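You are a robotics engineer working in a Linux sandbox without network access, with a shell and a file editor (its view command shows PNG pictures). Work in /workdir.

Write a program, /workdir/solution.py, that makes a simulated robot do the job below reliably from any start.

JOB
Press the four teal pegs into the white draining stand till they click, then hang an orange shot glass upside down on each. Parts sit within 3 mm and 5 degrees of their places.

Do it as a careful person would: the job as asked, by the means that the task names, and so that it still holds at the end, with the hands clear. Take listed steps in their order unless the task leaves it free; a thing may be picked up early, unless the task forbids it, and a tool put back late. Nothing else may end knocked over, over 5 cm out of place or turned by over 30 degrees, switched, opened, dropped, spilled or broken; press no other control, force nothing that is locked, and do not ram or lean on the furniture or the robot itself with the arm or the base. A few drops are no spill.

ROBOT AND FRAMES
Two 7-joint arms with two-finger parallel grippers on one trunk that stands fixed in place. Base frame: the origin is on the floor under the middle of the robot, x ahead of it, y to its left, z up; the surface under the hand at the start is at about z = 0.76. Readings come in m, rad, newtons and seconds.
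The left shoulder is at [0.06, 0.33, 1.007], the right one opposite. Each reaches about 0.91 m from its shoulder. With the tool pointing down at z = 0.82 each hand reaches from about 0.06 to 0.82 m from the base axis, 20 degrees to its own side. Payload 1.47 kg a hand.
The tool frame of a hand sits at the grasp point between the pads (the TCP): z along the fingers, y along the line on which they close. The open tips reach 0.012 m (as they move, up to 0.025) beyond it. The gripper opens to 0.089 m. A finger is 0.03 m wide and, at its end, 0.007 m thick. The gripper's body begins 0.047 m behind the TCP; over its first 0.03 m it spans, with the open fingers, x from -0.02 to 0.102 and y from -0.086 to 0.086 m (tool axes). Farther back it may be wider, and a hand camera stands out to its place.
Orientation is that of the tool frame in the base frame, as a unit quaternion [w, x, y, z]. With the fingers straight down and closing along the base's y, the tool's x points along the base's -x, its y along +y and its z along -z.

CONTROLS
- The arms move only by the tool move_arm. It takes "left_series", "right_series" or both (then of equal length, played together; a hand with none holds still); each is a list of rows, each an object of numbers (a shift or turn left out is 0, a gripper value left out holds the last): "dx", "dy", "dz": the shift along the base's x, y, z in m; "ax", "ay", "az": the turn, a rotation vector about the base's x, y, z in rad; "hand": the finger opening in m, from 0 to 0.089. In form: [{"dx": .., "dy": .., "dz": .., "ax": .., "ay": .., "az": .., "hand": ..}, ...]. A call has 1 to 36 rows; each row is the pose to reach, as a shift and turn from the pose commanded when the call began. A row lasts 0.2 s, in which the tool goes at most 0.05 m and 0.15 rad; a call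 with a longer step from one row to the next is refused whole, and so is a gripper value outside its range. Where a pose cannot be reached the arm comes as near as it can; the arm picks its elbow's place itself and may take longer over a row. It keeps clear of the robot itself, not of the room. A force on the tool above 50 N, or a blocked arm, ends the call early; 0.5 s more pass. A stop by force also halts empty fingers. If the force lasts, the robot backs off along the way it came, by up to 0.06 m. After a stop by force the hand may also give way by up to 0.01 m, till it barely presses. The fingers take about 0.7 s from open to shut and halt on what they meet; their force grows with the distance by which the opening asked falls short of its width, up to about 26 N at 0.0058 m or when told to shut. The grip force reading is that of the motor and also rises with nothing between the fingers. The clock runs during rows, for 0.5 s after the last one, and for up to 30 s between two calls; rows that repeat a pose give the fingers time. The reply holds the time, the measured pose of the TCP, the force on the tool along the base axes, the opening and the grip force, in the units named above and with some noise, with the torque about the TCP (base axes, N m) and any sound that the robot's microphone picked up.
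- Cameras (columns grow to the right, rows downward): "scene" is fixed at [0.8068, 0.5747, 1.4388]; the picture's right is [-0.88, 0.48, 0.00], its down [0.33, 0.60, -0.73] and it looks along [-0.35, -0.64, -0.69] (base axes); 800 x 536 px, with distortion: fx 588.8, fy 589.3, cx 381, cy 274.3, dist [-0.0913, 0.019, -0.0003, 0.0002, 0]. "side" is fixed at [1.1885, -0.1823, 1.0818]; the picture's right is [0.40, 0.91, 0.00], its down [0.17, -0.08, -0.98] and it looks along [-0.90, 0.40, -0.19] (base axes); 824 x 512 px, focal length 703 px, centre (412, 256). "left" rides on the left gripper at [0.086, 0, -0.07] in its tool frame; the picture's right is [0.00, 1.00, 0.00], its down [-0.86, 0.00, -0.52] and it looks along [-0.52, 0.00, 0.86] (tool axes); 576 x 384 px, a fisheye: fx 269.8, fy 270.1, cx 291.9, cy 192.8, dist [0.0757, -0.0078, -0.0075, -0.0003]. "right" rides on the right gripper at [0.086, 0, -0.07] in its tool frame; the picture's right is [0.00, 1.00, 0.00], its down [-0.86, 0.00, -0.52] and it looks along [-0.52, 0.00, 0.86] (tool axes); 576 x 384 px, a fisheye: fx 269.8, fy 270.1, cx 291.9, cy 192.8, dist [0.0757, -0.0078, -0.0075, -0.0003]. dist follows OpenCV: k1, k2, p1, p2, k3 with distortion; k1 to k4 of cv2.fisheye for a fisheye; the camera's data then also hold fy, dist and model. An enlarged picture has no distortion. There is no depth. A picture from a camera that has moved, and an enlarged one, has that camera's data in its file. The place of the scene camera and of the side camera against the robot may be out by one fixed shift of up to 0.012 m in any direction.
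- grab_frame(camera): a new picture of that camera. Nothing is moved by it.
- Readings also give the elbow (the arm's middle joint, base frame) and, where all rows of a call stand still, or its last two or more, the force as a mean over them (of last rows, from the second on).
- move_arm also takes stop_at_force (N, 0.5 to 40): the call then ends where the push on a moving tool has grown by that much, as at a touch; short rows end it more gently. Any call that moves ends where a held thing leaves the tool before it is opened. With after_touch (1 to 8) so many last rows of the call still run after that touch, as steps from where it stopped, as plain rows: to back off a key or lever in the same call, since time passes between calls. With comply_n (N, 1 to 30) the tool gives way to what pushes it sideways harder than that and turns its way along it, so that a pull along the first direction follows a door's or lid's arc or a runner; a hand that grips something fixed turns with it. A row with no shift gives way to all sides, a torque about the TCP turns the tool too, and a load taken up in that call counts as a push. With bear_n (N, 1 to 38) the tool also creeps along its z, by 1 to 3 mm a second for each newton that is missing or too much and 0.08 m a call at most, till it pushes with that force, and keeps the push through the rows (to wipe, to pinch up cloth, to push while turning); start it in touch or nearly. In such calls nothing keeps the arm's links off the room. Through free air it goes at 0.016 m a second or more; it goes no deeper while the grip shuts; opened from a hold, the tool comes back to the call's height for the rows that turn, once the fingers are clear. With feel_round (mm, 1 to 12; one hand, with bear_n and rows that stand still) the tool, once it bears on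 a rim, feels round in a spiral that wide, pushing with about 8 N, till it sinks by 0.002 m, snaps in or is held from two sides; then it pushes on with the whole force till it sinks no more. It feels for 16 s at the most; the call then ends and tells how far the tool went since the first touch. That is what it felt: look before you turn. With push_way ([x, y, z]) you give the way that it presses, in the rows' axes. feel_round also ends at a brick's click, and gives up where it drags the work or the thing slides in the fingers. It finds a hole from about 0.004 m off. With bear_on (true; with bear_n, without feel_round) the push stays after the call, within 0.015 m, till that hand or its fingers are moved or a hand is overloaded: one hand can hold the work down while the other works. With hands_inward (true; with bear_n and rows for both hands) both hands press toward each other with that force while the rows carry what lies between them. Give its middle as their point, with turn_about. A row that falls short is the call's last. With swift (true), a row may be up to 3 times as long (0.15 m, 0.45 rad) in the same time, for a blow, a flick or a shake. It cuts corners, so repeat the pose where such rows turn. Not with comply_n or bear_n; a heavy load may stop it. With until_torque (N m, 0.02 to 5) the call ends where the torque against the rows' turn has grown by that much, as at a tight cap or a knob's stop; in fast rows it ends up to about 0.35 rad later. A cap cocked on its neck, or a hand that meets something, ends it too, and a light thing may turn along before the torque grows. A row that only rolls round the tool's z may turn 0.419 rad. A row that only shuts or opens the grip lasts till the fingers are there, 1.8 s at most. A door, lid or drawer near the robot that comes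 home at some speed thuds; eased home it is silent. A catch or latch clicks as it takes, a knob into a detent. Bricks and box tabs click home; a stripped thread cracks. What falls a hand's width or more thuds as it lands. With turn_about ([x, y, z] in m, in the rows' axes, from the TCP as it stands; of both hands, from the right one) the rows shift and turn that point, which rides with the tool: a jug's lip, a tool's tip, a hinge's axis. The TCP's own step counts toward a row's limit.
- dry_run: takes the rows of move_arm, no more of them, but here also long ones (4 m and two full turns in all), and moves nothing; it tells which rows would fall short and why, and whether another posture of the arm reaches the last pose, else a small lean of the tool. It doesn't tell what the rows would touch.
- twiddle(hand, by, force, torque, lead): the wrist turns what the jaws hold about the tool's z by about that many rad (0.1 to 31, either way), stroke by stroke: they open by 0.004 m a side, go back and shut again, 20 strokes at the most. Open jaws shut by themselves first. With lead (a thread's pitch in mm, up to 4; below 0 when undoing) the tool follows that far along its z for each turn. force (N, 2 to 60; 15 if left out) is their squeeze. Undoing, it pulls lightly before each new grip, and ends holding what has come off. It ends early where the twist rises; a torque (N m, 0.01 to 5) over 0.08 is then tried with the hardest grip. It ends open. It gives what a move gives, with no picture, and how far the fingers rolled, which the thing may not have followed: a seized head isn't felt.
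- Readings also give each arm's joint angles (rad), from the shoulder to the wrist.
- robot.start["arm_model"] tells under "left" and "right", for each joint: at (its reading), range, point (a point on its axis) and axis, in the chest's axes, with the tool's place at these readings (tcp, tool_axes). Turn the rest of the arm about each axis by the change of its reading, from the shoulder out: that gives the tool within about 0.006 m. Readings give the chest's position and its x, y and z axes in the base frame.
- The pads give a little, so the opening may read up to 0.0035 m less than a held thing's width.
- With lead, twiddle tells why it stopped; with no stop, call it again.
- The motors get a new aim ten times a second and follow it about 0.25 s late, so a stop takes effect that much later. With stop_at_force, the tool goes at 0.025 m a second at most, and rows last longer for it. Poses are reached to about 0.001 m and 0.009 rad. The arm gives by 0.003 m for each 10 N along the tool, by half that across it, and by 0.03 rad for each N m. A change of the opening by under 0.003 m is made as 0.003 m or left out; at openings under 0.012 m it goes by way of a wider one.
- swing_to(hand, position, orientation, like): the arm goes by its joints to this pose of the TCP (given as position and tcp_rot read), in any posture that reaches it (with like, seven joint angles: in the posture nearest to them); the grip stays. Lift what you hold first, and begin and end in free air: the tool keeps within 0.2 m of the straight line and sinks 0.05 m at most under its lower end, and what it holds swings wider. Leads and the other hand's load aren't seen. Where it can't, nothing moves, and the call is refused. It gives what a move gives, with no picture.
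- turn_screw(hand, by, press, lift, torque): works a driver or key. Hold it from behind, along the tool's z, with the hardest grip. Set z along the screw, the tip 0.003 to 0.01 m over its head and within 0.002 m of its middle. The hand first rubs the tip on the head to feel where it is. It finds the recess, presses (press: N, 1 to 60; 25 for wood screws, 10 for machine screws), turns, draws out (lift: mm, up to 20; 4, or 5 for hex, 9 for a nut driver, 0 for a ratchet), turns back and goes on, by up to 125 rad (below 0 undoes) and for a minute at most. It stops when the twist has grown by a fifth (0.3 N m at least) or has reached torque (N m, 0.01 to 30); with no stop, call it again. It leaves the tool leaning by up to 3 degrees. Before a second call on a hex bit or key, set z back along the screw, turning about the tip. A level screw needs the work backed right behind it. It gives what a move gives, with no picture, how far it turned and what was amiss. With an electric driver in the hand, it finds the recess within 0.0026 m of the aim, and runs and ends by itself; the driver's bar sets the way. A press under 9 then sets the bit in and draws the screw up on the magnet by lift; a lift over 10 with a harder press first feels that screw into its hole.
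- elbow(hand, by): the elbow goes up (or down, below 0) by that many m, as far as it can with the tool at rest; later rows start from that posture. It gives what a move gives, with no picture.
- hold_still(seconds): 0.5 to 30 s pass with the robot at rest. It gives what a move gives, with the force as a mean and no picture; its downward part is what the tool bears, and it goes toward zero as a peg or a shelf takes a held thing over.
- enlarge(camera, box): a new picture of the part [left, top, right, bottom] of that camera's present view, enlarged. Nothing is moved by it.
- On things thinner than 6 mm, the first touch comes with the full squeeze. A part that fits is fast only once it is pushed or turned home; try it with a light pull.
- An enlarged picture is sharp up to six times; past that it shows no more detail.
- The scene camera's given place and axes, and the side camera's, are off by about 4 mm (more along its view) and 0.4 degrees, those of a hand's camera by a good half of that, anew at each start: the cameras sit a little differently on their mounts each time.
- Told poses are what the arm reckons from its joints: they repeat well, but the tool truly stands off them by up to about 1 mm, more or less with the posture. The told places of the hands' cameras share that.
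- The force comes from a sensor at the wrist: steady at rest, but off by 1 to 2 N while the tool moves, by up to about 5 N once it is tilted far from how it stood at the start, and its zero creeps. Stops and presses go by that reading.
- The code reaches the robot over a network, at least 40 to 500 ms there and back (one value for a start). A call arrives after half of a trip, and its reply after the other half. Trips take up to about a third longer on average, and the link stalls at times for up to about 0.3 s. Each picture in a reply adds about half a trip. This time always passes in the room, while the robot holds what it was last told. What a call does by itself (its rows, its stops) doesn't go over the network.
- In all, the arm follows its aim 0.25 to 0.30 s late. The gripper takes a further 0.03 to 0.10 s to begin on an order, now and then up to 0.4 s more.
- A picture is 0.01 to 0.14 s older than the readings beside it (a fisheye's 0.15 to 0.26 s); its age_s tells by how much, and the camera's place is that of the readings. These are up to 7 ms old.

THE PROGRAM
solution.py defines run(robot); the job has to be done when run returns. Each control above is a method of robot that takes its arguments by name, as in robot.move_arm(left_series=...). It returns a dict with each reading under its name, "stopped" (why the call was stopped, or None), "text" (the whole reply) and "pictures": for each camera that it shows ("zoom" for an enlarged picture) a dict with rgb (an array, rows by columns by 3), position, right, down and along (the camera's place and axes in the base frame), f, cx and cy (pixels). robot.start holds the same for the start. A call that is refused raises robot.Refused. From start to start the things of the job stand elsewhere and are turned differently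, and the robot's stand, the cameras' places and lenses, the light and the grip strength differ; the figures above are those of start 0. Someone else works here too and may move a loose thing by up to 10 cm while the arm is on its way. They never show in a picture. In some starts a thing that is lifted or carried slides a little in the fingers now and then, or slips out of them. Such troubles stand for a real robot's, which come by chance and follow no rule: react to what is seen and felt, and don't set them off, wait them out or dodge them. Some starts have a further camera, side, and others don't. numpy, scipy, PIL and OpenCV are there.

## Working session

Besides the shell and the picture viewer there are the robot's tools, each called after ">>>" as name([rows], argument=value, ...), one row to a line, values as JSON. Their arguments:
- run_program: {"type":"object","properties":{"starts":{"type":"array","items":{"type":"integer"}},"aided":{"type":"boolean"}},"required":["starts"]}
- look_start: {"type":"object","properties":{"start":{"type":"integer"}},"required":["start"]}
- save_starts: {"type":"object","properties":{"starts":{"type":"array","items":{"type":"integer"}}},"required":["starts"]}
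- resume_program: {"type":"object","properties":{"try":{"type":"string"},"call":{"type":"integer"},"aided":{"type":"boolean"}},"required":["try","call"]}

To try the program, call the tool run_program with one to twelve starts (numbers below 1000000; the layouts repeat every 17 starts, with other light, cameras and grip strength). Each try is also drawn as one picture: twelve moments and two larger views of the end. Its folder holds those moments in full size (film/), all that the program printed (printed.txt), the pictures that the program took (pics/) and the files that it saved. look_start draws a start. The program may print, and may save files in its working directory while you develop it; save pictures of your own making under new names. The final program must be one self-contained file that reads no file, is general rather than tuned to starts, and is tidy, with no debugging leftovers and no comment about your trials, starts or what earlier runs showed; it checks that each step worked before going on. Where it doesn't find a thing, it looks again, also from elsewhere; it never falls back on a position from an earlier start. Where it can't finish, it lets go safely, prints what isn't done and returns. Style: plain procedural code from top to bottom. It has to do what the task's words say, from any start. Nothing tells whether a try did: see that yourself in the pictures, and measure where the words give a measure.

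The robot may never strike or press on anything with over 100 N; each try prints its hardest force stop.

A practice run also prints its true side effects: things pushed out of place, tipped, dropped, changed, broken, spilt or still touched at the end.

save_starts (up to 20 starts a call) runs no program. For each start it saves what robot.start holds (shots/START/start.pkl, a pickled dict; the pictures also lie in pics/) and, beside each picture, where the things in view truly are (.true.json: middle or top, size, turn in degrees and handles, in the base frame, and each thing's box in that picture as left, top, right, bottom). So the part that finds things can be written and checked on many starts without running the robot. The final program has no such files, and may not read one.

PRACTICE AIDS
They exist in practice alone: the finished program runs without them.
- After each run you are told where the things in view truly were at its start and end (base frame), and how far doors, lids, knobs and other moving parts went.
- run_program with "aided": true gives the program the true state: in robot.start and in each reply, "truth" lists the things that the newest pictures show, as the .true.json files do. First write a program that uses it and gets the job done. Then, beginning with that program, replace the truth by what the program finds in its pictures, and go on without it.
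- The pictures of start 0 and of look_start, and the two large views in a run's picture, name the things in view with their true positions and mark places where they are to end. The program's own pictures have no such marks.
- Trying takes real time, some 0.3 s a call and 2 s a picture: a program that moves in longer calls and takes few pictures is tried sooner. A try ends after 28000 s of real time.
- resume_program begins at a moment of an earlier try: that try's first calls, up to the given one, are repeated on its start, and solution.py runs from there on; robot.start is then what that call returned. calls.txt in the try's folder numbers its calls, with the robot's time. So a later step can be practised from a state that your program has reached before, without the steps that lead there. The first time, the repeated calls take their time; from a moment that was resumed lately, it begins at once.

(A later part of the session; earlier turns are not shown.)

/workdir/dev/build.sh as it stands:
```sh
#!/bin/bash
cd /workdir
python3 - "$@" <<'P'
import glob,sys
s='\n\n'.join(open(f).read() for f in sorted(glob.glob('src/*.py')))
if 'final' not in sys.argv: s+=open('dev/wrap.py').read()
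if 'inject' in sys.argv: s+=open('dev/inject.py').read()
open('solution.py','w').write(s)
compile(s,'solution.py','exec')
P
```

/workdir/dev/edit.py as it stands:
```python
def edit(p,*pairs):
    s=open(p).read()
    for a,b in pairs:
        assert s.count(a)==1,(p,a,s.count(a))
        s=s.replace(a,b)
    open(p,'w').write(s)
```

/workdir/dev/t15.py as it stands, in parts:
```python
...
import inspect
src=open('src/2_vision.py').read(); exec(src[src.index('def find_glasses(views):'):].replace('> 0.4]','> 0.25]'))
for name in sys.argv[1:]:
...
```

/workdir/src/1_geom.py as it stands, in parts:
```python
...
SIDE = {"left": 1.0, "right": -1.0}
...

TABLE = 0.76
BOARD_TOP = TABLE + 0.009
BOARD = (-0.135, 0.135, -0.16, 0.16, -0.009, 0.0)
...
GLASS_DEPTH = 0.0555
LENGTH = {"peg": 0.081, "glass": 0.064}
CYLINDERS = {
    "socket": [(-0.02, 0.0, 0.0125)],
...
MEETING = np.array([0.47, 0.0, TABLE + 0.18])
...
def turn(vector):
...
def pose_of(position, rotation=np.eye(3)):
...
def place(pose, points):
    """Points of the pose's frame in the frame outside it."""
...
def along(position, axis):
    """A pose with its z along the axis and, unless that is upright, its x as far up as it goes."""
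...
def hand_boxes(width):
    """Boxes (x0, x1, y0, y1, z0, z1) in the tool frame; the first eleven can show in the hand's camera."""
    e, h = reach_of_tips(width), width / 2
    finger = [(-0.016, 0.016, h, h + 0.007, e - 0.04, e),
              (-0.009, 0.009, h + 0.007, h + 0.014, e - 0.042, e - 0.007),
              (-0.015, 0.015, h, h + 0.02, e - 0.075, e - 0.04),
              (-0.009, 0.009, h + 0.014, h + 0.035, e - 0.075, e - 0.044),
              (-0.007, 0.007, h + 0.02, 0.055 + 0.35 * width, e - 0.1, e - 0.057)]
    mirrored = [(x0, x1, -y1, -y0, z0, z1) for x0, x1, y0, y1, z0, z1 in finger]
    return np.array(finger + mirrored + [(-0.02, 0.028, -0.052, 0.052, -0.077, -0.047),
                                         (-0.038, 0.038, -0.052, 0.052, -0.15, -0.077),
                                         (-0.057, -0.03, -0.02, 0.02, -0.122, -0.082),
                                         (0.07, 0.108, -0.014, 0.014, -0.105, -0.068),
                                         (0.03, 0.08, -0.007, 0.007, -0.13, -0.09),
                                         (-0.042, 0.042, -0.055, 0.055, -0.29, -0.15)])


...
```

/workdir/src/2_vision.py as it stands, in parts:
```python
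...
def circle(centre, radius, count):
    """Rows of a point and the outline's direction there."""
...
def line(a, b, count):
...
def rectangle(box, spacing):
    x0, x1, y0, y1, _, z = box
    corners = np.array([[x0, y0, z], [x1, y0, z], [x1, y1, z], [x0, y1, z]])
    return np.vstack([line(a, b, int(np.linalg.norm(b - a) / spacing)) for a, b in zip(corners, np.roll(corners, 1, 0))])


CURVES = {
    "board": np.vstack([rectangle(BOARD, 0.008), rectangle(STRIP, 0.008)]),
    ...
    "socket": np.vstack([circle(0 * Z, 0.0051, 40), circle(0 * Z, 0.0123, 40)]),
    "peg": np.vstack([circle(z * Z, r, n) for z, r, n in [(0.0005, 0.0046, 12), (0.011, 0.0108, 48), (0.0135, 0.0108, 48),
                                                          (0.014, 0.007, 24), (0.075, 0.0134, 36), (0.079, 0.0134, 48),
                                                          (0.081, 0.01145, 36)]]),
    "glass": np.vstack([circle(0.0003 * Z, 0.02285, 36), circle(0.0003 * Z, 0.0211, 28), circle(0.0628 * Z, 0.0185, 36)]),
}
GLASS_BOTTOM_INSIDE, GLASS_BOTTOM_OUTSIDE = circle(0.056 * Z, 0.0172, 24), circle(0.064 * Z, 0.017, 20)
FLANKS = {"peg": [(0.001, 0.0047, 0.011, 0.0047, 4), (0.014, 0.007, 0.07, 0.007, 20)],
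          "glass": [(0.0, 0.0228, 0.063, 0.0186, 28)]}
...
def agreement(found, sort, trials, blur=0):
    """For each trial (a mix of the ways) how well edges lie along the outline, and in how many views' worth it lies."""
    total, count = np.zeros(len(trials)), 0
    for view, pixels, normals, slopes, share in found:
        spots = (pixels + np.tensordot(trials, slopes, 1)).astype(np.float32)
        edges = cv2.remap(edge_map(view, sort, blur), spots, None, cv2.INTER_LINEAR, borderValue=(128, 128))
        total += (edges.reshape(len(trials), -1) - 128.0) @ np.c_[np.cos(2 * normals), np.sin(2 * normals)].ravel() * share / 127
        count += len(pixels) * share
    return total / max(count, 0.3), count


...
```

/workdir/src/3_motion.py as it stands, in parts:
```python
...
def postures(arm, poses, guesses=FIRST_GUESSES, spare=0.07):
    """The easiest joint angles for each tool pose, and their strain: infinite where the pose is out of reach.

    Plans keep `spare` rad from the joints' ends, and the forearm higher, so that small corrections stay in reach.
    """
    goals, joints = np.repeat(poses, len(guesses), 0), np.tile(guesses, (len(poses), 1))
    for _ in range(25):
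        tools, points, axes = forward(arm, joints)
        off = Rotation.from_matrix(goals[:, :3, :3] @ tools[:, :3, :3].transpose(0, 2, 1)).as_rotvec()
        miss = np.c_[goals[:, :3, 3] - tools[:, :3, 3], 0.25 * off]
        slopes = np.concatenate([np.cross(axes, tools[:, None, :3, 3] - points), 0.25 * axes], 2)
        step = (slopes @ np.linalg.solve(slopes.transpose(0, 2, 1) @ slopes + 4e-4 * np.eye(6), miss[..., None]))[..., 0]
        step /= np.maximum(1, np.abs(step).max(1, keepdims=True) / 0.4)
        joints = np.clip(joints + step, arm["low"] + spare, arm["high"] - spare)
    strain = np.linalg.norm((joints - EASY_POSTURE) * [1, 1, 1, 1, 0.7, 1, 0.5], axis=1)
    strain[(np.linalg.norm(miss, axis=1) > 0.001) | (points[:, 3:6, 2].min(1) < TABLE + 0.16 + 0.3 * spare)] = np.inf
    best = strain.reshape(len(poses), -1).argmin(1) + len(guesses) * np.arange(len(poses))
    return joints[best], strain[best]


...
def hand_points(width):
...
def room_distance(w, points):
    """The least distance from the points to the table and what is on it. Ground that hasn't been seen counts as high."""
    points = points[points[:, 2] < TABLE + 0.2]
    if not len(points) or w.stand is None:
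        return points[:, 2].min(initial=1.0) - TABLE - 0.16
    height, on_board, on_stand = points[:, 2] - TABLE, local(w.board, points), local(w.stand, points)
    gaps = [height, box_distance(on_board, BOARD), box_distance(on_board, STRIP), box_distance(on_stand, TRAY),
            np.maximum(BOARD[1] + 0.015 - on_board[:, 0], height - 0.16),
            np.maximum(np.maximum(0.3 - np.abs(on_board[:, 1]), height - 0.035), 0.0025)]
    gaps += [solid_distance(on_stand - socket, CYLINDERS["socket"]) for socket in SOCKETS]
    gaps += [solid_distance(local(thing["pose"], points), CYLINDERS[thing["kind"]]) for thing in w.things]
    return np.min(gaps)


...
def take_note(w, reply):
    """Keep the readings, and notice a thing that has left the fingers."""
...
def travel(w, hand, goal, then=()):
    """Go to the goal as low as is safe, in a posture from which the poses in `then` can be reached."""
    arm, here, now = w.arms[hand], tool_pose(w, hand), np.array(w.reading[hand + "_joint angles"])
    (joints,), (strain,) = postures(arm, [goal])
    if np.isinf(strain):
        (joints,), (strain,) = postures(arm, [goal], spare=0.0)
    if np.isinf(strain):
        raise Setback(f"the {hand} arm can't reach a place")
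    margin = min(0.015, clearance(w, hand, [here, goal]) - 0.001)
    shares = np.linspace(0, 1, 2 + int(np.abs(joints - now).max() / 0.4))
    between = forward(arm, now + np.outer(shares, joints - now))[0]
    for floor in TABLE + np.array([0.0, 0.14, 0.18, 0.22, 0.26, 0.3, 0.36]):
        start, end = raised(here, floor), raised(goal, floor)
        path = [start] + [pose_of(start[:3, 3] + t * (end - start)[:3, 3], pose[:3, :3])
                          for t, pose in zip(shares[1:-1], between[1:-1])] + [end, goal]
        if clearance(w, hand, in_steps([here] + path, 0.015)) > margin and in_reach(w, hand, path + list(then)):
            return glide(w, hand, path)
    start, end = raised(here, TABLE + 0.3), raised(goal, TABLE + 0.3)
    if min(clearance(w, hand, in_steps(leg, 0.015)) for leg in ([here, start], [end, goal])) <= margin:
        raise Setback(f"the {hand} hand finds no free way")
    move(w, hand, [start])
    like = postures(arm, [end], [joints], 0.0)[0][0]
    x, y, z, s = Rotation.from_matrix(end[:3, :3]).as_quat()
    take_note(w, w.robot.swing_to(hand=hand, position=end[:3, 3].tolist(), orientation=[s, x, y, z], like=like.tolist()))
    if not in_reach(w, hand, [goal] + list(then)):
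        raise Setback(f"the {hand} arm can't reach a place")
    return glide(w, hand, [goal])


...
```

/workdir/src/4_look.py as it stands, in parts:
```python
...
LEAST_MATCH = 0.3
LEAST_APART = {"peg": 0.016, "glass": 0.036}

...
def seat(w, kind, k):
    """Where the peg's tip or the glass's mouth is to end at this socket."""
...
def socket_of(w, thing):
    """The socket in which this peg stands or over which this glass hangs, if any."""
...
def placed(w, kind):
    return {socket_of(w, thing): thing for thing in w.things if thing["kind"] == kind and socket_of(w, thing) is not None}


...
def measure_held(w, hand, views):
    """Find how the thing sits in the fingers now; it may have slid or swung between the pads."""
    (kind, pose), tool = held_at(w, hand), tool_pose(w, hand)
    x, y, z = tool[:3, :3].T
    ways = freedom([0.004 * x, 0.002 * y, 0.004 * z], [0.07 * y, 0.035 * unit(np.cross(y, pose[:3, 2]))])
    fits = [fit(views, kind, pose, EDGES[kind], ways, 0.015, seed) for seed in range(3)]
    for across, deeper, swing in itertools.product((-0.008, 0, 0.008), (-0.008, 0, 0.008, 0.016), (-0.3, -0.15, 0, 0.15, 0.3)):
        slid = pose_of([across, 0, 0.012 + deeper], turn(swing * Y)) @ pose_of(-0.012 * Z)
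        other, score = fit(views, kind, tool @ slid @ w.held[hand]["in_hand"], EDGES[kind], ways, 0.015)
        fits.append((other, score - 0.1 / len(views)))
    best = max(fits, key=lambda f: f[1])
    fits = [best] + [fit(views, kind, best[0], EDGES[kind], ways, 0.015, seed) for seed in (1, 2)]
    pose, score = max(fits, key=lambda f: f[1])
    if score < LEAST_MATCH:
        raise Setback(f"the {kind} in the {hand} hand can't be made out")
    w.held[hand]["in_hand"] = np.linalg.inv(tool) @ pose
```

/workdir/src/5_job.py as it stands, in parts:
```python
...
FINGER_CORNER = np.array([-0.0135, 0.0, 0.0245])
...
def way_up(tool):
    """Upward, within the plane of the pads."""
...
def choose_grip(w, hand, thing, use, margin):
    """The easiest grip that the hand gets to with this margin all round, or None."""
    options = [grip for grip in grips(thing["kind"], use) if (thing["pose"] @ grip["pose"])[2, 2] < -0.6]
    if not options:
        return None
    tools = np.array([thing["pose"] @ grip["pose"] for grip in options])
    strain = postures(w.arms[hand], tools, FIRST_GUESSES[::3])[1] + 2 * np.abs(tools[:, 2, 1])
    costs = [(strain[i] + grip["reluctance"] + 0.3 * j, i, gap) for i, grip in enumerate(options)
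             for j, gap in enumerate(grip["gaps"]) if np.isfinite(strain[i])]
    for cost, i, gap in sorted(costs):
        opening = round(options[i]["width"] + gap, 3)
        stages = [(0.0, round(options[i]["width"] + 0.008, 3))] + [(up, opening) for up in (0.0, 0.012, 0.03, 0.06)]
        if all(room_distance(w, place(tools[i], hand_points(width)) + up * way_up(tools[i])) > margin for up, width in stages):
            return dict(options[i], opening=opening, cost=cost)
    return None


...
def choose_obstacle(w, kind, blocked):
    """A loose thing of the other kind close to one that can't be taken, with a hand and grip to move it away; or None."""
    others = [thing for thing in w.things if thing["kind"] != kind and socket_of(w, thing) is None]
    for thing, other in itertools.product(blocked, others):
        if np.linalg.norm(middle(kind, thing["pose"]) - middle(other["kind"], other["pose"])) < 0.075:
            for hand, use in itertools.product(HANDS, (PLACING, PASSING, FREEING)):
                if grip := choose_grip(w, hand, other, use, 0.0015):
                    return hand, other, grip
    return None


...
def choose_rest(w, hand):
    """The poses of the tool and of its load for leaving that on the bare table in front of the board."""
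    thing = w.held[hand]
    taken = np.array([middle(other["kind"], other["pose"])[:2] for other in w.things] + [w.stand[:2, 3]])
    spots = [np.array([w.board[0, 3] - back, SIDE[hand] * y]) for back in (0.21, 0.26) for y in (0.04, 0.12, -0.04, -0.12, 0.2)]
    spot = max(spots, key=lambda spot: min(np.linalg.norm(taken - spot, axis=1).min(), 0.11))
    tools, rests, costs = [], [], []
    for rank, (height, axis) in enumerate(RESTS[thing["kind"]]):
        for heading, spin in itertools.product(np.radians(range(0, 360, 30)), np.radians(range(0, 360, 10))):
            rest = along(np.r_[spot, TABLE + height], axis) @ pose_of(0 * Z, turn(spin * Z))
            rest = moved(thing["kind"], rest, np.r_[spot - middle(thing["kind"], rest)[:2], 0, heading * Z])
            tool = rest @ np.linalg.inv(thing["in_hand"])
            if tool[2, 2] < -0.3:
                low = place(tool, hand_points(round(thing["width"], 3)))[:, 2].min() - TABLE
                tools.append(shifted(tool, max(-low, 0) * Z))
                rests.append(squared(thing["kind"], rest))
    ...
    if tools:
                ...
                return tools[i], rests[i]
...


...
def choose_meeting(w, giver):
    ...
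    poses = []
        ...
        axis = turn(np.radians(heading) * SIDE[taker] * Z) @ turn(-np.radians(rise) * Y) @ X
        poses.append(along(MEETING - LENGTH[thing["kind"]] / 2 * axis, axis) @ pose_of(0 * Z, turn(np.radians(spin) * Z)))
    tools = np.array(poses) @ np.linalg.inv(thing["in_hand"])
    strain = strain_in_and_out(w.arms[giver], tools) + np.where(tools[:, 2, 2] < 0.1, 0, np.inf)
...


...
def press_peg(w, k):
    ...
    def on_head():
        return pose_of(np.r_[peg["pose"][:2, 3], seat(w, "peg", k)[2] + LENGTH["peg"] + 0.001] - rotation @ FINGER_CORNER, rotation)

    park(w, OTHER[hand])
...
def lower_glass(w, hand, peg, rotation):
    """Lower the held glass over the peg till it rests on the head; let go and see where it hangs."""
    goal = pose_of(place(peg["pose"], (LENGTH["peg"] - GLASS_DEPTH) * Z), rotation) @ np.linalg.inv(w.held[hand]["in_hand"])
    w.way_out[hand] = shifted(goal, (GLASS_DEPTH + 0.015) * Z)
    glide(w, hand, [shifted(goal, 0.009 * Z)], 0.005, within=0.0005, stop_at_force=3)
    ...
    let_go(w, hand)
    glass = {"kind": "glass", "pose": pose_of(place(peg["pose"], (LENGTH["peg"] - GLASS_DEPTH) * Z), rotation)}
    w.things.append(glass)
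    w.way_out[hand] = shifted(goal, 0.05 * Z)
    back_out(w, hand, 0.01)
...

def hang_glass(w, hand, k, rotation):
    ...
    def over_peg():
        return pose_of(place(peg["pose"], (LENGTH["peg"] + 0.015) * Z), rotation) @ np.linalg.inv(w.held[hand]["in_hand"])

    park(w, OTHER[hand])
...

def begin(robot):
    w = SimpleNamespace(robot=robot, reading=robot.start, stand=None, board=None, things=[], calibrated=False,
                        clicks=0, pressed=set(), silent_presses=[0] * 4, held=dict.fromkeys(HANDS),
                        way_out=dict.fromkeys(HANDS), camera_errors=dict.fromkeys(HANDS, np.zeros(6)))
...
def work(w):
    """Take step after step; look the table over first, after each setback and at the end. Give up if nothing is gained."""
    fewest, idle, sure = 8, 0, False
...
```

```bash
cd /workdir && python3 - <<'P'
exec(open('dev/edit.py').read())
edit('src/2_vision.py',
('''    return np.vstack([line(a, b, int(np.linalg.norm(b - a) / spacing)) for a, b in zip(corners, np.roll(corners, 1, 0))])''',
'''    sides = zip(corners, np.roll(corners, 1, 0))
    return np.vstack([line(a, b, int(np.linalg.norm(b - a) / spacing)) for a, b in sides])'''),
('''    "peg": np.vstack([circle(z * Z, r, n) for z, r, n in [(0.0005, 0.0046, 12), (0.011, 0.0108, 48), (0.0135, 0.0108, 48),
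                                                          (0.014, 0.007, 24), (0.075, 0.0134, 36), (0.079, 0.0134, 48),
                                                          (0.081, 0.01145, 36)]]),
    "glass": np.vstack([circle(0.0003 * Z, 0.02285, 36), circle(0.0003 * Z, 0.0211, 28), circle(0.0628 * Z, 0.0185, 36)]),
''','''    "peg": np.vstack([circle(z * Z, r, count) for z, r, count in PEG_RINGS]),
    "glass": np.vstack([circle(z * Z, r, count) for z, r, count in GLASS_RINGS]),
'''),
('''CURVES = {''','''# Round edges: where along the axis, their radius, and how many points of them are looked at.
PEG_RINGS = [(0.0005, 0.0046, 12), (0.011, 0.0108, 48), (0.0135, 0.0108, 48), (0.014, 0.007, 24),
             (0.075, 0.0134, 36), (0.079, 0.0134, 48), (0.081, 0.01145, 36)]
GLASS_RINGS = [(0.0003, 0.02285, 36), (0.0003, 0.0211, 28), (0.0628, 0.0185, 36)]
CURVES = {'''),
('''        total += (edges.reshape(len(trials), -1) - 128.0) @ np.c_[np.cos(2 * normals), np.sin(2 * normals)].ravel() * share / 127
''','''        wanted = np.c_[np.cos(2 * normals), np.sin(2 * normals)].ravel()
        total += (edges.reshape(len(trials), -1) - 128.0) @ wanted * share / 127
'''),
('''FLANKS = {''','''# Straight stretches of the profile: place along the axis and radius at either end, and the number of points.
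FLANKS = {'''),
)
edit('src/3_motion.py',
('''        step = (slopes @ np.linalg.solve(slopes.transpose(0, 2, 1) @ slopes + 4e-4 * np.eye(6), miss[..., None]))[..., 0]
''','''        damped = slopes.transpose(0, 2, 1) @ slopes + 4e-4 * np.eye(6)
        step = (slopes @ np.linalg.solve(damped, miss[..., None]))[..., 0]
'''),
('''"""The least distance from the points to the table and what is on it. Ground that hasn't been seen counts as high."""''','''"""The least distance from the points to the table and what is on it. Ground that isn't known counts as high."""'''),
('''    take_note(w, w.robot.swing_to(hand=hand, position=end[:3, 3].tolist(), orientation=[s, x, y, z], like=like.tolist()))
''','''    reply = w.robot.swing_to(hand=hand, position=end[:3, 3].tolist(), orientation=[s, x, y, z], like=like.tolist())
    take_note(w, reply)
'''),
)
edit('src/4_look.py',
('''    return {socket_of(w, thing): thing for thing in w.things if thing["kind"] == kind and socket_of(w, thing) is not None}
''','''    """The things of this kind that are at a socket, by the socket's number."""
    return {k: thing for thing in w.things if thing["kind"] == kind and (k := socket_of(w, thing)) is not None}
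'''),
('''    for across, deeper, swing in itertools.product((-0.008, 0, 0.008), (-0.008, 0, 0.008, 0.016), (-0.3, -0.15, 0, 0.15, 0.3)):
''','''    for across, deeper, swing in SLIDES:
'''),
('''LEAST_APART =''','''# How a held thing may have slid: across the pads, toward their tips, and round the line on which they close.
SLIDES = list(itertools.product((-0.008, 0, 0.008), (-0.008, 0, 0.008, 0.016), (-0.3, -0.15, 0, 0.15, 0.3)))
LEAST_APART ='''),
)
edit('src/5_job.py',
('''        if all(room_distance(w, place(tools[i], hand_points(width)) + up * way_up(tools[i])) > margin for up, width in stages):
''','''        if all(room_distance(w, place(tools[i], hand_points(width)) + up * way_up(tools[i])) > margin
               for up, width in stages):
'''),
('''"""A loose thing of the other kind close to one that can't be taken, with a hand and grip to move it away; or None."""''','''"""A loose thing of the other kind close to one that can't be taken, with a hand and grip to move it; or None."""'''),
('''    spots = [np.array([w.board[0, 3] - back, SIDE[hand] * y]) for back in (0.21, 0.26) for y in (0.04, 0.12, -0.04, -0.12, 0.2)]
''','''    spots = [np.array([w.board[0, 3] - back, SIDE[hand] * y])
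             for back in (0.21, 0.26) for y in (0.04, 0.12, -0.04, -0.12, 0.2)]
'''),
('''        poses.append(along(MEETING - LENGTH[thing["kind"]] / 2 * axis, axis) @ pose_of(0 * Z, turn(np.radians(spin) * Z)))
''','''        pose = along(MEETING - LENGTH[thing["kind"]] / 2 * axis, axis)
        poses.append(pose @ pose_of(0 * Z, turn(np.radians(spin) * Z)))
'''),
('''        return pose_of(np.r_[peg["pose"][:2, 3], seat(w, "peg", k)[2] + LENGTH["peg"] + 0.001] - rotation @ FINGER_CORNER, rotation)
''','''        head = np.r_[peg["pose"][:2, 3], seat(w, "peg", k)[2] + LENGTH["peg"] + 0.001]
        return pose_of(head - rotation @ FINGER_CORNER, rotation)
'''),
('''    goal = pose_of(place(peg["pose"], (LENGTH["peg"] - GLASS_DEPTH) * Z), rotation) @ np.linalg.inv(w.held[hand]["in_hand"])
''','''    glass = {"kind": "glass", "pose": pose_of(place(peg["pose"], (LENGTH["peg"] - GLASS_DEPTH) * Z), rotation)}
    goal = glass["pose"] @ np.linalg.inv(w.held[hand]["in_hand"])
'''),
('''    glass = {"kind": "glass", "pose": pose_of(place(peg["pose"], (LENGTH["peg"] - GLASS_DEPTH) * Z), rotation)}
    w.things.append(glass)''','''    w.things.append(glass)'''),
('''        return pose_of(place(peg["pose"], (LENGTH["peg"] + 0.015) * Z), rotation) @ np.linalg.inv(w.held[hand]["in_hand"])
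''','''        mouth = place(peg["pose"], (LENGTH["peg"] + 0.015) * Z)
        return pose_of(mouth, rotation) @ np.linalg.inv(w.held[hand]["in_hand"])
'''),
('''"""Take step after step; look the table over first, after each setback and at the end. Give up if nothing is gained."""''','''"""Take step after step, looking the table over first, after each setback and at the end; stop if none gains."""'''),
('''def begin(robot):
''','''def begin(robot):
    """What is known of the robot and the work; every step reads it and keeps it up to date."""
'''),
)
edit('src/1_geom.py',
('''TABLE = 0.76
''','''# Boxes are (x0, x1, y0, y1, z0, z1): the board and its peg strip from the board's top, the tray from the sockets' tops.
TABLE = 0.76
'''),
('''CYLINDERS = {''','''# Solid shapes as cylinders: from where to where along the axis, and their radius.
CYLINDERS = {'''),
('''"""Boxes (x0, x1, y0, y1, z0, z1) in the tool frame; the first eleven can show in the hand's camera."""''','''"""The hand as boxes in the tool frame; the first eleven can show in its camera."""'''),
)
P
dev/build.sh final; awk 'length>120{print FILENAME": "FNR": "length}' solution.py; wc -l solution.py; python3 -c "import solution" && cp solution.py dev/final_a.py
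```

```text
1379 solution.py
```

>>> run_program(starts=[102,103,104,105,106,107,108,109,110], aided=false)

```text
start 102: the program ran to its end; ended at 1176 s after 691 calls; force stops 0; side effects: none; picture: runs/016_start102/film.png
truly, at the start (base frame, m): orange shot glass middle [0.482, 0.243, 0.781], turned 80.0 degrees; orange shot glass middle [0.503, 0.169, 0.781], turned -94.0 degrees; orange shot glass middle [0.595, 0.042, 0.801], turned -90.0 degrees; orange shot glass middle [0.595, -0.034, 0.801], turned -90.0 degrees; teal peg middle [0.692, 0.24, 0.777], turned 41.0 degrees; teal peg middle [0.669, 0.118, 0.811], turned -90.0 degrees; teal peg middle [0.669, 0.042, 0.811], turned -90.0 degrees; teal peg middle [0.669, -0.034, 0.811], turned -90.0 degrees; kitchen scale tare button middle [0.594, 0.445, 0.779], slid to -0.0 (shut 0.0, open 0.002); grey work board middle [0.69, 0.08, 0.771], turned -90.0 degrees
truly, at the end (base frame, m): orange shot glass middle [0.765, -0.034, 0.835], turned 75.0 degrees; orange shot glass middle [0.766, 0.041, 0.835], turned 141.0 degrees; orange shot glass middle [0.766, 0.118, 0.835], turned 70.0 degrees; orange shot glass middle [0.765, 0.194, 0.835], turned 70.0 degrees; teal peg middle [0.765, -0.034, 0.819], turned 126.0 degrees; teal peg middle [0.765, 0.118, 0.819], turned -93.0 degrees; teal peg middle [0.766, 0.194, 0.819], turned -73.0 degrees; teal peg middle [0.765, 0.042, 0.819], turned -89.0 degrees; kitchen scale tare button middle [0.594, 0.445, 0.779], slid to -0.0 (shut 0.0, open 0.002); round tray middle [0.71, -0.38, 0.772], turned -90.0 degrees; kitchen scale middle [0.68, 0.5, 0.769], turned -90.0 degrees
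truly, parts that move: kitchen scale tare button slides from 0 (shut) to 2 (open) mm: -0 at the start, -0 to -0 on the way, -0 at the end; spare carton front wall turns from 0 (shut) to 90 (open) degrees: -0 at the start, -0 to -0 on the way, -0 at the end; spare carton top flap turns from 0 (shut) to 100 (open) degrees: -0 at the start, -0 to -0 on the way, -0 at the end; spare carton lid turns from 0 (shut) to 100 (open) degrees: -0 at the start, -0 to -0 on the way, -0 at the end; ink pad lid turns from 0 (shut) to 180 (open) degrees: 180 at the start, 180 to 180 on the way, 180 at the end
Setback: the right arm doesn't get where it should.
Setback: a glass has slipped out of the left hand.
All four pegs are home and bear their glasses.

start 103: the program ran to its end; ended at 897 s after 481 calls; force stops 0; side effects: none; picture: runs/016_start103/film.png
truly, at the start (base frame, m): orange shot glass middle [0.613, 0.155, 0.781], turned 179.0 degrees; orange shot glass middle [0.561, -0.027, 0.801], turned -105.0 degrees; orange shot glass middle [0.595, -0.108, 0.801], turned -90.0 degrees; orange shot glass middle [0.595, -0.184, 0.801], turned -90.0 degrees; teal peg middle [0.669, 0.044, 0.811], turned -90.0 degrees; teal peg middle [0.669, -0.032, 0.811], turned -90.0 degrees; teal peg middle [0.669, -0.108, 0.811], turned -90.0 degrees; teal peg middle [0.669, -0.184, 0.811], turned -90.0 degrees; kitchen scale tare button middle [0.594, 0.295, 0.779], slid to -0.0 (shut 0.0, open 0.002); kitchen scale middle [0.68, 0.35, 0.769], turned -90.0 degrees; grey work board middle [0.69, -0.07, 0.771], turned -90.0 degrees
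truly, at the end (base frame, m): orange shot glass middle [0.766, -0.185, 0.835], turned 140.0 degrees; orange shot glass middle [0.766, -0.108, 0.835], turned 125.0 degrees; orange shot glass middle [0.765, -0.032, 0.835], turned 50.0 degrees; orange shot glass middle [0.765, 0.044, 0.835], turned 50.0 degrees; teal peg middle [0.766, 0.044, 0.819], turned -80.0 degrees; teal peg middle [0.766, -0.032, 0.819], turned -91.0 degrees; teal peg middle [0.766, -0.108, 0.819], turned -90.0 degrees; teal peg middle [0.766, -0.184, 0.819], turned -100.0 degrees; kitchen scale tare button middle [0.594, 0.295, 0.779], slid to -0.0 (shut 0.0, open 0.002); kitchen scale middle [0.68, 0.35, 0.769], turned -90.0 degrees
truly, parts that move: kitchen scale tare button slides from 0 (shut) to 2 (open) mm: -0 at the start, -0 to -0 on the way, -0 at the end; spare carton front wall turns from 0 (shut) to 90 (open) degrees: -0 at the start, -0 to -0 on the way, -0 at the end; spare carton top flap turns from 0 (shut) to 100 (open) degrees: -0 at the start, -0 to -0 on the way, -0 at the end; spare carton lid turns from 0 (shut) to 100 (open) degrees: -0 at the start, -0 to -0 on the way, -0 at the end; ink pad lid turns from 0 (shut) to 180 (open) degrees: 180 at the start, 180 to 180 on the way, 180 at the end
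All four pegs are home and bear their glasses.

start 104: the program ran to its end; ended at 728 s after 502 calls; force stops 0; side effects: none; picture: runs/016_start104/film.png
truly, at the start (base frame, m): orange shot glass middle [0.606, 0.209, 0.781], turned -178.0 degrees; orange shot glass middle [0.566, 0.027, 0.801], turned 131.0 degrees; orange shot glass middle [0.595, -0.058, 0.801], turned -90.0 degrees; orange shot glass middle [0.595, -0.134, 0.801], turned -90.0 degrees; teal peg middle [0.682, 0.2, 0.772], turned 117.0 degrees; teal peg middle [0.669, 0.018, 0.811], turned -90.0 degrees; teal peg middle [0.669, -0.058, 0.811], turned -90.0 degrees; teal peg middle [0.669, -0.134, 0.811], turned -90.0 degrees; kitchen scale tare button middle [0.594, 0.345, 0.779], slid to -0.0 (shut 0.0, open 0.002); kitchen scale middle [0.68, 0.4, 0.769], turned -90.0 degrees; grey work board middle [0.69, -0.02, 0.771], turned -90.0 degrees
truly, at the end (base frame, m): orange shot glass middle [0.765, -0.135, 0.835], turned 153.0 degrees; orange shot glass middle [0.765, 0.018, 0.835], turned -162.0 degrees; orange shot glass middle [0.765, -0.058, 0.835], turned 100.0 degrees; orange shot glass middle [0.765, 0.094, 0.835], turned 40.0 degrees; teal peg middle [0.765, -0.134, 0.819], turned 126.0 degrees; teal peg middle [0.765, 0.094, 0.819], turned -80.0 degrees; teal peg middle [0.765, 0.018, 0.819], turned -71.0 degrees; teal peg middle [0.765, -0.058, 0.819], turned -81.0 degrees; kitchen scale tare button middle [0.594, 0.345, 0.779], slid to -0.0 (shut 0.0, open 0.002); kitchen scale middle [0.68, 0.4, 0.769], turned -90.0 degrees; round tray middle [0.71, -0.48, 0.772], turned -90.0 degrees
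truly, parts that move: kitchen scale tare button slides from 0 (shut) to 2 (open) mm: -0 at the start, -0 to -0 on the way, -0 at the end; spare carton front wall turns from 0 (shut) to 90 (open) degrees: -0 at the start, -0 to -0 on the way, -0 at the end; spare carton top flap turns from 0 (shut) to 100 (open) degrees: -0 at the start, -0 to -0 on the way, -0 at the end; spare carton lid turns from 0 (shut) to 100 (open) degrees: -0 at the start, -0 to -0 on the way, -0 at the end; ink pad lid turns from 0 (shut) to 180 (open) degrees: 180 at the start, 180 to 180 on the way, 180 at the end
All four pegs are home and bear their glasses.

start 105: the program ran to its end; ended at 1020 s after 532 calls; force stops 0; side effects: none; picture: runs/016_start105/film.png
truly, at the start (base frame, m): orange shot glass middle [0.545, 0.044, 0.801], turned -90.0 degrees; orange shot glass middle [0.545, -0.032, 0.801], turned -90.0 degrees; orange shot glass middle [0.545, -0.108, 0.801], turned -90.0 degrees; orange shot glass middle [0.545, -0.184, 0.801], turned -90.0 degrees; teal peg middle [0.664, 0.135, 0.772], turned 10.0 degrees; teal peg middle [0.65, -0.057, 0.781], turned 96.0 degrees; teal peg middle [0.619, -0.108, 0.811], turned -90.0 degrees; teal peg middle [0.619, -0.184, 0.811], turned -90.0 degrees; kitchen scale tare button middle [0.544, 0.295, 0.779], slid to -0.0 (shut 0.0, open 0.002); grey work board middle [0.64, -0.07, 0.771], turned -90.0 degrees; white draining stand middle [0.715, -0.07, 0.779], turned -90.0 degrees; kitchen scale middle [0.63, 0.35, 0.769], turned -90.0 degrees
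truly, at the end (base frame, m): orange shot glass middle [0.716, -0.032, 0.835], turned 60.0 degrees; orange shot glass middle [0.716, -0.184, 0.835], turned 100.0 degrees; orange shot glass middle [0.715, -0.108, 0.835], turned 110.0 degrees; orange shot glass middle [0.715, 0.044, 0.835], turned 20.0 degrees; teal peg middle [0.715, -0.184, 0.819], turned 102.0 degrees; teal peg middle [0.715, -0.108, 0.819], turned 67.0 degrees; teal peg middle [0.715, -0.032, 0.819], turned -80.0 degrees; teal peg middle [0.716, 0.044, 0.819], turned -70.0 degrees; kitchen scale tare button middle [0.544, 0.295, 0.779], slid to -0.0 (shut 0.0, open 0.002); kitchen scale middle [0.63, 0.35, 0.769], turned -90.0 degrees; round tray middle [0.66, -0.53, 0.772], turned -90.0 degrees; microfibre cloth middle [0.63, 0.571, 0.766], its own corners [[0.524, 0.629, 0.763], [0.525, 0.624, 0.769], [0.726, 0.637, 0.769], [0.725, 0.641, 0.763]], 52% lying open; grey work board middle [0.64, -0.07, 0.771], turned -90.0 degrees
truly, parts that move: kitchen scale tare button slides from 0 (shut) to 2 (open) mm: -0 at the start, -0 to -0 on the way, -0 at the end; spare carton front wall turns from 0 (shut) to 90 (open) degrees: -0 at the start, -0 to -0 on the way, -0 at the end; spare carton top flap turns from 0 (shut) to 100 (open) degrees: -0 at the start, -0 to -0 on the way, -0 at the end; spare carton lid turns from 0 (shut) to 100 (open) degrees: -0 at the start, -0 to -0 on the way, -0 at the end; ink pad lid turns from 0 (shut) to 180 (open) degrees: 180 at the start, 180 to 180 on the way, 180 at the end
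All four pegs are home and bear their glasses.

start 106: the program ran to its end; ended at 821 s after 565 calls; force stops 0; side effects: none; picture: runs/016_start106/film.png
truly, at the start (base frame, m): orange shot glass middle [0.53, 0.125, 0.801], turned -2.0 degrees; orange shot glass middle [0.545, 0.018, 0.801], turned -90.0 degrees; orange shot glass middle [0.545, -0.058, 0.801], turned -90.0 degrees; orange shot glass middle [0.545, -0.134, 0.801], turned -90.0 degrees; teal peg middle [0.619, 0.094, 0.811], turned -90.0 degrees; teal peg middle [0.635, 0.176, 0.772], turned 105.0 degrees; teal peg middle [0.619, -0.058, 0.811], turned -90.0 degrees; teal peg middle [0.619, -0.134, 0.811], turned -90.0 degrees; kitchen scale tare button middle [0.544, 0.345, 0.779], slid to -0.0 (shut 0.0, open 0.002); kitchen scale middle [0.63, 0.4, 0.769], turned -90.0 degrees; grey work board middle [0.64, -0.02, 0.771], turned -90.0 degrees
truly, at the end (base frame, m): orange shot glass middle [0.715, 0.094, 0.835], turned -11.0 degrees; orange shot glass middle [0.715, 0.018, 0.835], turned 53.0 degrees; orange shot glass middle [0.716, -0.058, 0.835], turned 110.0 degrees; orange shot glass middle [0.716, -0.134, 0.835], turned 90.0 degrees; teal peg middle [0.715, -0.058, 0.819], turned -111.0 degrees; teal peg middle [0.715, -0.134, 0.819], turned 168.0 degrees; teal peg middle [0.715, 0.018, 0.819], turned -80.0 degrees; teal peg middle [0.716, 0.094, 0.819], turned -70.0 degrees; kitchen scale tare button middle [0.544, 0.345, 0.779], slid to -0.0 (shut 0.0, open 0.002); kitchen scale middle [0.63, 0.4, 0.769], turned -90.0 degrees; round tray middle [0.66, -0.48, 0.772], turned -90.0 degrees
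truly, parts that move: kitchen scale tare button slides from 0 (shut) to 2 (open) mm: -0 at the start, -0 to -0 on the way, -0 at the end; spare carton top flap turns from 0 (shut) to 100 (open) degrees: -0 at the start, -0 to -0 on the way, -0 at the end; spare carton front wall turns from 0 (shut) to 90 (open) degrees: -0 at the start, -0 to -0 on the way, -0 at the end; spare carton lid turns from 0 (shut) to 100 (open) degrees: -0 at the start, -0 to -0 on the way, -0 at the end; ink pad lid turns from 0 (shut) to 180 (open) degrees: 180 at the start, 180 to 180 on the way, 180 at the end
Setback: a glass isn't where it was.
All four pegs are home and bear their glasses.

start 107: the program ran to its end; ended at 811 s after 492 calls; force stops 0; side effects: none; picture: runs/016_start107/film.png
truly, at the start (base frame, m): orange shot glass middle [0.507, 0.171, 0.801], turned 153.0 degrees; orange shot glass middle [0.524, 0.085, 0.801], turned -169.0 degrees; orange shot glass middle [0.545, -0.008, 0.801], turned -90.0 degrees; orange shot glass middle [0.545, -0.084, 0.801], turned -90.0 degrees; teal peg middle [0.617, 0.175, 0.781], turned 170.0 degrees; teal peg middle [0.619, 0.068, 0.811], turned -90.0 degrees; teal peg middle [0.619, -0.008, 0.811], turned -90.0 degrees; teal peg middle [0.619, -0.084, 0.811], turned -90.0 degrees; kitchen scale tare button middle [0.544, 0.395, 0.779], slid to -0.0 (shut 0.0, open 0.002); kitchen scale middle [0.63, 0.45, 0.769], turned -90.0 degrees; grey work board middle [0.64, 0.03, 0.771], turned -90.0 degrees; white draining stand middle [0.715, 0.03, 0.779], turned -90.0 degrees; spare carton front wall middle [0.799, 0.426, 0.795], turned to -0.0 degrees (shut 0.0, open 90.0)
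truly, at the end (base frame, m): orange shot glass middle [0.715, -0.084, 0.835], turned 7.0 degrees; orange shot glass middle [0.715, 0.144, 0.835], turned 149.0 degrees; orange shot glass middle [0.715, 0.067, 0.835], turned 70.0 degrees; orange shot glass middle [0.715, -0.007, 0.835], turned 121.0 degrees; teal peg middle [0.715, -0.008, 0.819], turned -178.0 degrees; teal peg middle [0.715, -0.084, 0.819], turned -110.0 degrees; teal peg middle [0.715, 0.068, 0.819], turned -81.0 degrees; teal peg middle [0.715, 0.144, 0.819], turned -61.0 degrees; kitchen scale tare button middle [0.544, 0.395, 0.779], slid to -0.0 (shut 0.0, open 0.002); kitchen scale middle [0.63, 0.45, 0.769], turned -90.0 degrees; round tray middle [0.66, -0.43, 0.772], turned -90.0 degrees
truly, parts that move: kitchen scale tare button slides from 0 (shut) to 2 (open) mm: -0 at the start, -0 to -0 on the way, -0 at the end; spare carton front wall turns from 0 (shut) to 90 (open) degrees: -0 at the start, -0 to -0 on the way, -0 at the end; spare carton top flap turns from 0 (shut) to 100 (open) degrees: -0 at the start, -0 to -0 on the way, -0 at the end; ink pad lid turns from 0 (shut) to 180 (open) degrees: 180 at the start, 180 to 180 on the way, 180 at the end
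All four pegs are home and bear their glasses.

start 108: the program ran to its end; ended at 809 s after 481 calls; force stops 0; side effects: none; picture: runs/016_start108/film.png
truly, at the start (base frame, m): orange shot glass middle [0.581, 0.061, 0.801], turned 159.0 degrees; orange shot glass middle [0.595, -0.032, 0.801], turned -90.0 degrees; orange shot glass middle [0.595, -0.108, 0.801], turned -90.0 degrees; orange shot glass middle [0.595, -0.184, 0.801], turned -90.0 degrees; teal peg middle [0.669, 0.044, 0.811], turned -90.0 degrees; teal peg middle [0.669, -0.032, 0.811], turned -90.0 degrees; teal peg middle [0.669, -0.108, 0.811], turned -90.0 degrees; teal peg middle [0.669, -0.184, 0.811], turned -90.0 degrees; kitchen scale tare button middle [0.594, 0.295, 0.779], slid to -0.0 (shut 0.0, open 0.002); kitchen scale middle [0.68, 0.35, 0.769], turned -90.0 degrees; grey work board middle [0.69, -0.07, 0.771], turned -90.0 degrees
truly, at the end (base frame, m): orange shot glass middle [0.766, 0.043, 0.835], turned -179.0 degrees; orange shot glass middle [0.766, -0.185, 0.835], turned 100.0 degrees; orange shot glass middle [0.766, -0.108, 0.835], turned 110.0 degrees; orange shot glass middle [0.766, -0.032, 0.835], turned 50.0 degrees; teal peg middle [0.766, 0.044, 0.819], turned -80.0 degrees; teal peg middle [0.766, -0.108, 0.819], turned -99.0 degrees; teal peg middle [0.766, -0.032, 0.819], turned -70.0 degrees; teal peg middle [0.766, -0.184, 0.819], turned -100.0 degrees; kitchen scale tare button middle [0.594, 0.295, 0.779], slid to -0.0 (shut 0.0, open 0.002); kitchen scale middle [0.68, 0.35, 0.769], turned -90.0 degrees
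truly, parts that move: kitchen scale tare button slides from 0 (shut) to 2 (open) mm: -0 at the start, -0 to -0 on the way, -0 at the end; spare carton front wall turns from 0 (shut) to 90 (open) degrees: -0 at the start, -0 to -0 on the way, -0 at the end; spare carton top flap turns from 0 (shut) to 100 (open) degrees: -0 at the start, -0 to -0 on the way, -0 at the end; spare carton lid turns from 0 (shut) to 100 (open) degrees: -0 at the start, -0 to -0 on the way, -0 at the end; ink pad lid turns from 0 (shut) to 180 (open) degrees: 180 at the start, 180 to 180 on the way, 180 at the end
All four pegs are home and bear their glasses.

start 109: the program ran to its end; ended at 747 s after 482 calls; force stops 0; side effects: none; picture: runs/016_start109/film.png
truly, at the start (base frame, m): orange shot glass middle [0.545, 0.094, 0.801], turned -90.0 degrees; orange shot glass middle [0.509, 0.019, 0.801], turned 140.0 degrees; orange shot glass middle [0.545, -0.058, 0.801], turned -90.0 degrees; orange shot glass middle [0.545, -0.134, 0.801], turned -90.0 degrees; teal peg middle [0.619, 0.094, 0.811], turned -90.0 degrees; teal peg middle [0.619, 0.018, 0.811], turned -90.0 degrees; teal peg middle [0.619, -0.058, 0.811], turned -90.0 degrees; teal peg middle [0.619, -0.134, 0.811], turned -90.0 degrees; kitchen scale tare button middle [0.544, 0.345, 0.779], slid to -0.0 (shut 0.0, open 0.002); grey work board middle [0.64, -0.02, 0.771], turned -90.0 degrees; white draining stand middle [0.715, -0.02, 0.779], turned -90.0 degrees; kitchen scale middle [0.63, 0.4, 0.769], turned -90.0 degrees
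truly, at the end (base frame, m): orange shot glass middle [0.715, 0.093, 0.835], turned 70.0 degrees; orange shot glass middle [0.715, -0.058, 0.835], turned 50.0 degrees; orange shot glass middle [0.716, 0.017, 0.835], turned -100.0 degrees; orange shot glass middle [0.715, -0.135, 0.835], turned 90.0 degrees; teal peg middle [0.715, -0.134, 0.819], turned -120.0 degrees; teal peg middle [0.715, -0.058, 0.819], turned -100.0 degrees; teal peg middle [0.716, 0.018, 0.819], turned -70.0 degrees; teal peg middle [0.716, 0.094, 0.819], turned -69.0 degrees; kitchen scale tare button middle [0.544, 0.345, 0.779], slid to -0.0 (shut 0.0, open 0.002); kitchen scale middle [0.63, 0.4, 0.769], turned -90.0 degrees; round tray middle [0.66, -0.48, 0.772], turned -90.0 degrees
truly, parts that move: kitchen scale tare button slides from 0 (shut) to 2 (open) mm: -0 at the start, -0 to -0 on the way, -0 at the end; spare carton top flap turns from 0 (shut) to 100 (open) degrees: -0 at the start, -0 to -0 on the way, -0 at the end; spare carton front wall turns from 0 (shut) to 90 (open) degrees: -0 at the start, -0 to -0 on the way, -0 at the end; spare carton lid turns from 0 (shut) to 100 (open) degrees: -0 at the start, -0 to -0 on the way, -0 at the end; ink pad lid turns from 0 (shut) to 180 (open) degrees: 180 at the start, 180 to 180 on the way, 180 at the end
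All four pegs are home and bear their glasses.

start 110: the program ran to its end; ended at 888 s after 484 calls; force stops 0; side effects: none; picture: runs/016_start110/film.png
truly, at the start (base frame, m): orange shot glass middle [0.574, 0.18, 0.801], turned 16.0 degrees; orange shot glass middle [0.556, 0.098, 0.801], turned 149.0 degrees; orange shot glass middle [0.595, -0.008, 0.801], turned -90.0 degrees; orange shot glass middle [0.595, -0.084, 0.801], turned -90.0 degrees; teal peg middle [0.669, 0.144, 0.811], turned -90.0 degrees; teal peg middle [0.669, 0.068, 0.811], turned -90.0 degrees; teal peg middle [0.669, -0.008, 0.811], turned -90.0 degrees; teal peg middle [0.669, -0.084, 0.811], turned -90.0 degrees; kitchen scale tare button middle [0.594, 0.395, 0.779], slid to -0.0 (shut 0.0, open 0.002); grey work board middle [0.69, 0.03, 0.771], turned -90.0 degrees; kitchen scale middle [0.68, 0.45, 0.769], turned -90.0 degrees
truly, at the end (base frame, m): orange shot glass middle [0.765, -0.084, 0.835], turned 54.0 degrees; orange shot glass middle [0.765, 0.144, 0.835], turned -149.0 degrees; orange shot glass middle [0.766, 0.068, 0.835], turned 50.0 degrees; orange shot glass middle [0.766, -0.008, 0.835], turned 120.0 degrees; teal peg middle [0.766, 0.144, 0.819], turned -90.0 degrees; teal peg middle [0.766, 0.068, 0.819], turned -80.0 degrees; teal peg middle [0.766, -0.008, 0.819], turned -90.0 degrees; teal peg middle [0.766, -0.084, 0.819], turned -101.0 degrees; kitchen scale tare button middle [0.594, 0.395, 0.779], slid to -0.0 (shut 0.0, open 0.002); kitchen scale middle [0.68, 0.45, 0.769], turned -90.0 degrees; round tray middle [0.71, -0.43, 0.772], turned -90.0 degrees
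truly, parts that move: kitchen scale tare button slides from 0 (shut) to 2 (open) mm: -0 at the start, -0 to -0 on the way, -0 at the end; spare carton front wall turns from 0 (shut) to 90 (open) degrees: -0 at the start, -0 to -0 on the way, -0 at the end; spare carton top flap turns from 0 (shut) to 100 (open) degrees: -0 at the start, -0 to -0 on the way, -0 at the end; spare carton lid turns from 0 (shut) to 100 (open) degrees: -0 at the start, -0 to -0 on the way, -0 at the end; ink pad lid turns from 0 (shut) to 180 (open) degrees: 180 at the start, 180 to 180 on the way, 180 at the end
All four pegs are home and bear their glasses.
```

```bash
cd /workdir && cmp solution.py dev/final_a.py && echo same
```

```text
same
```

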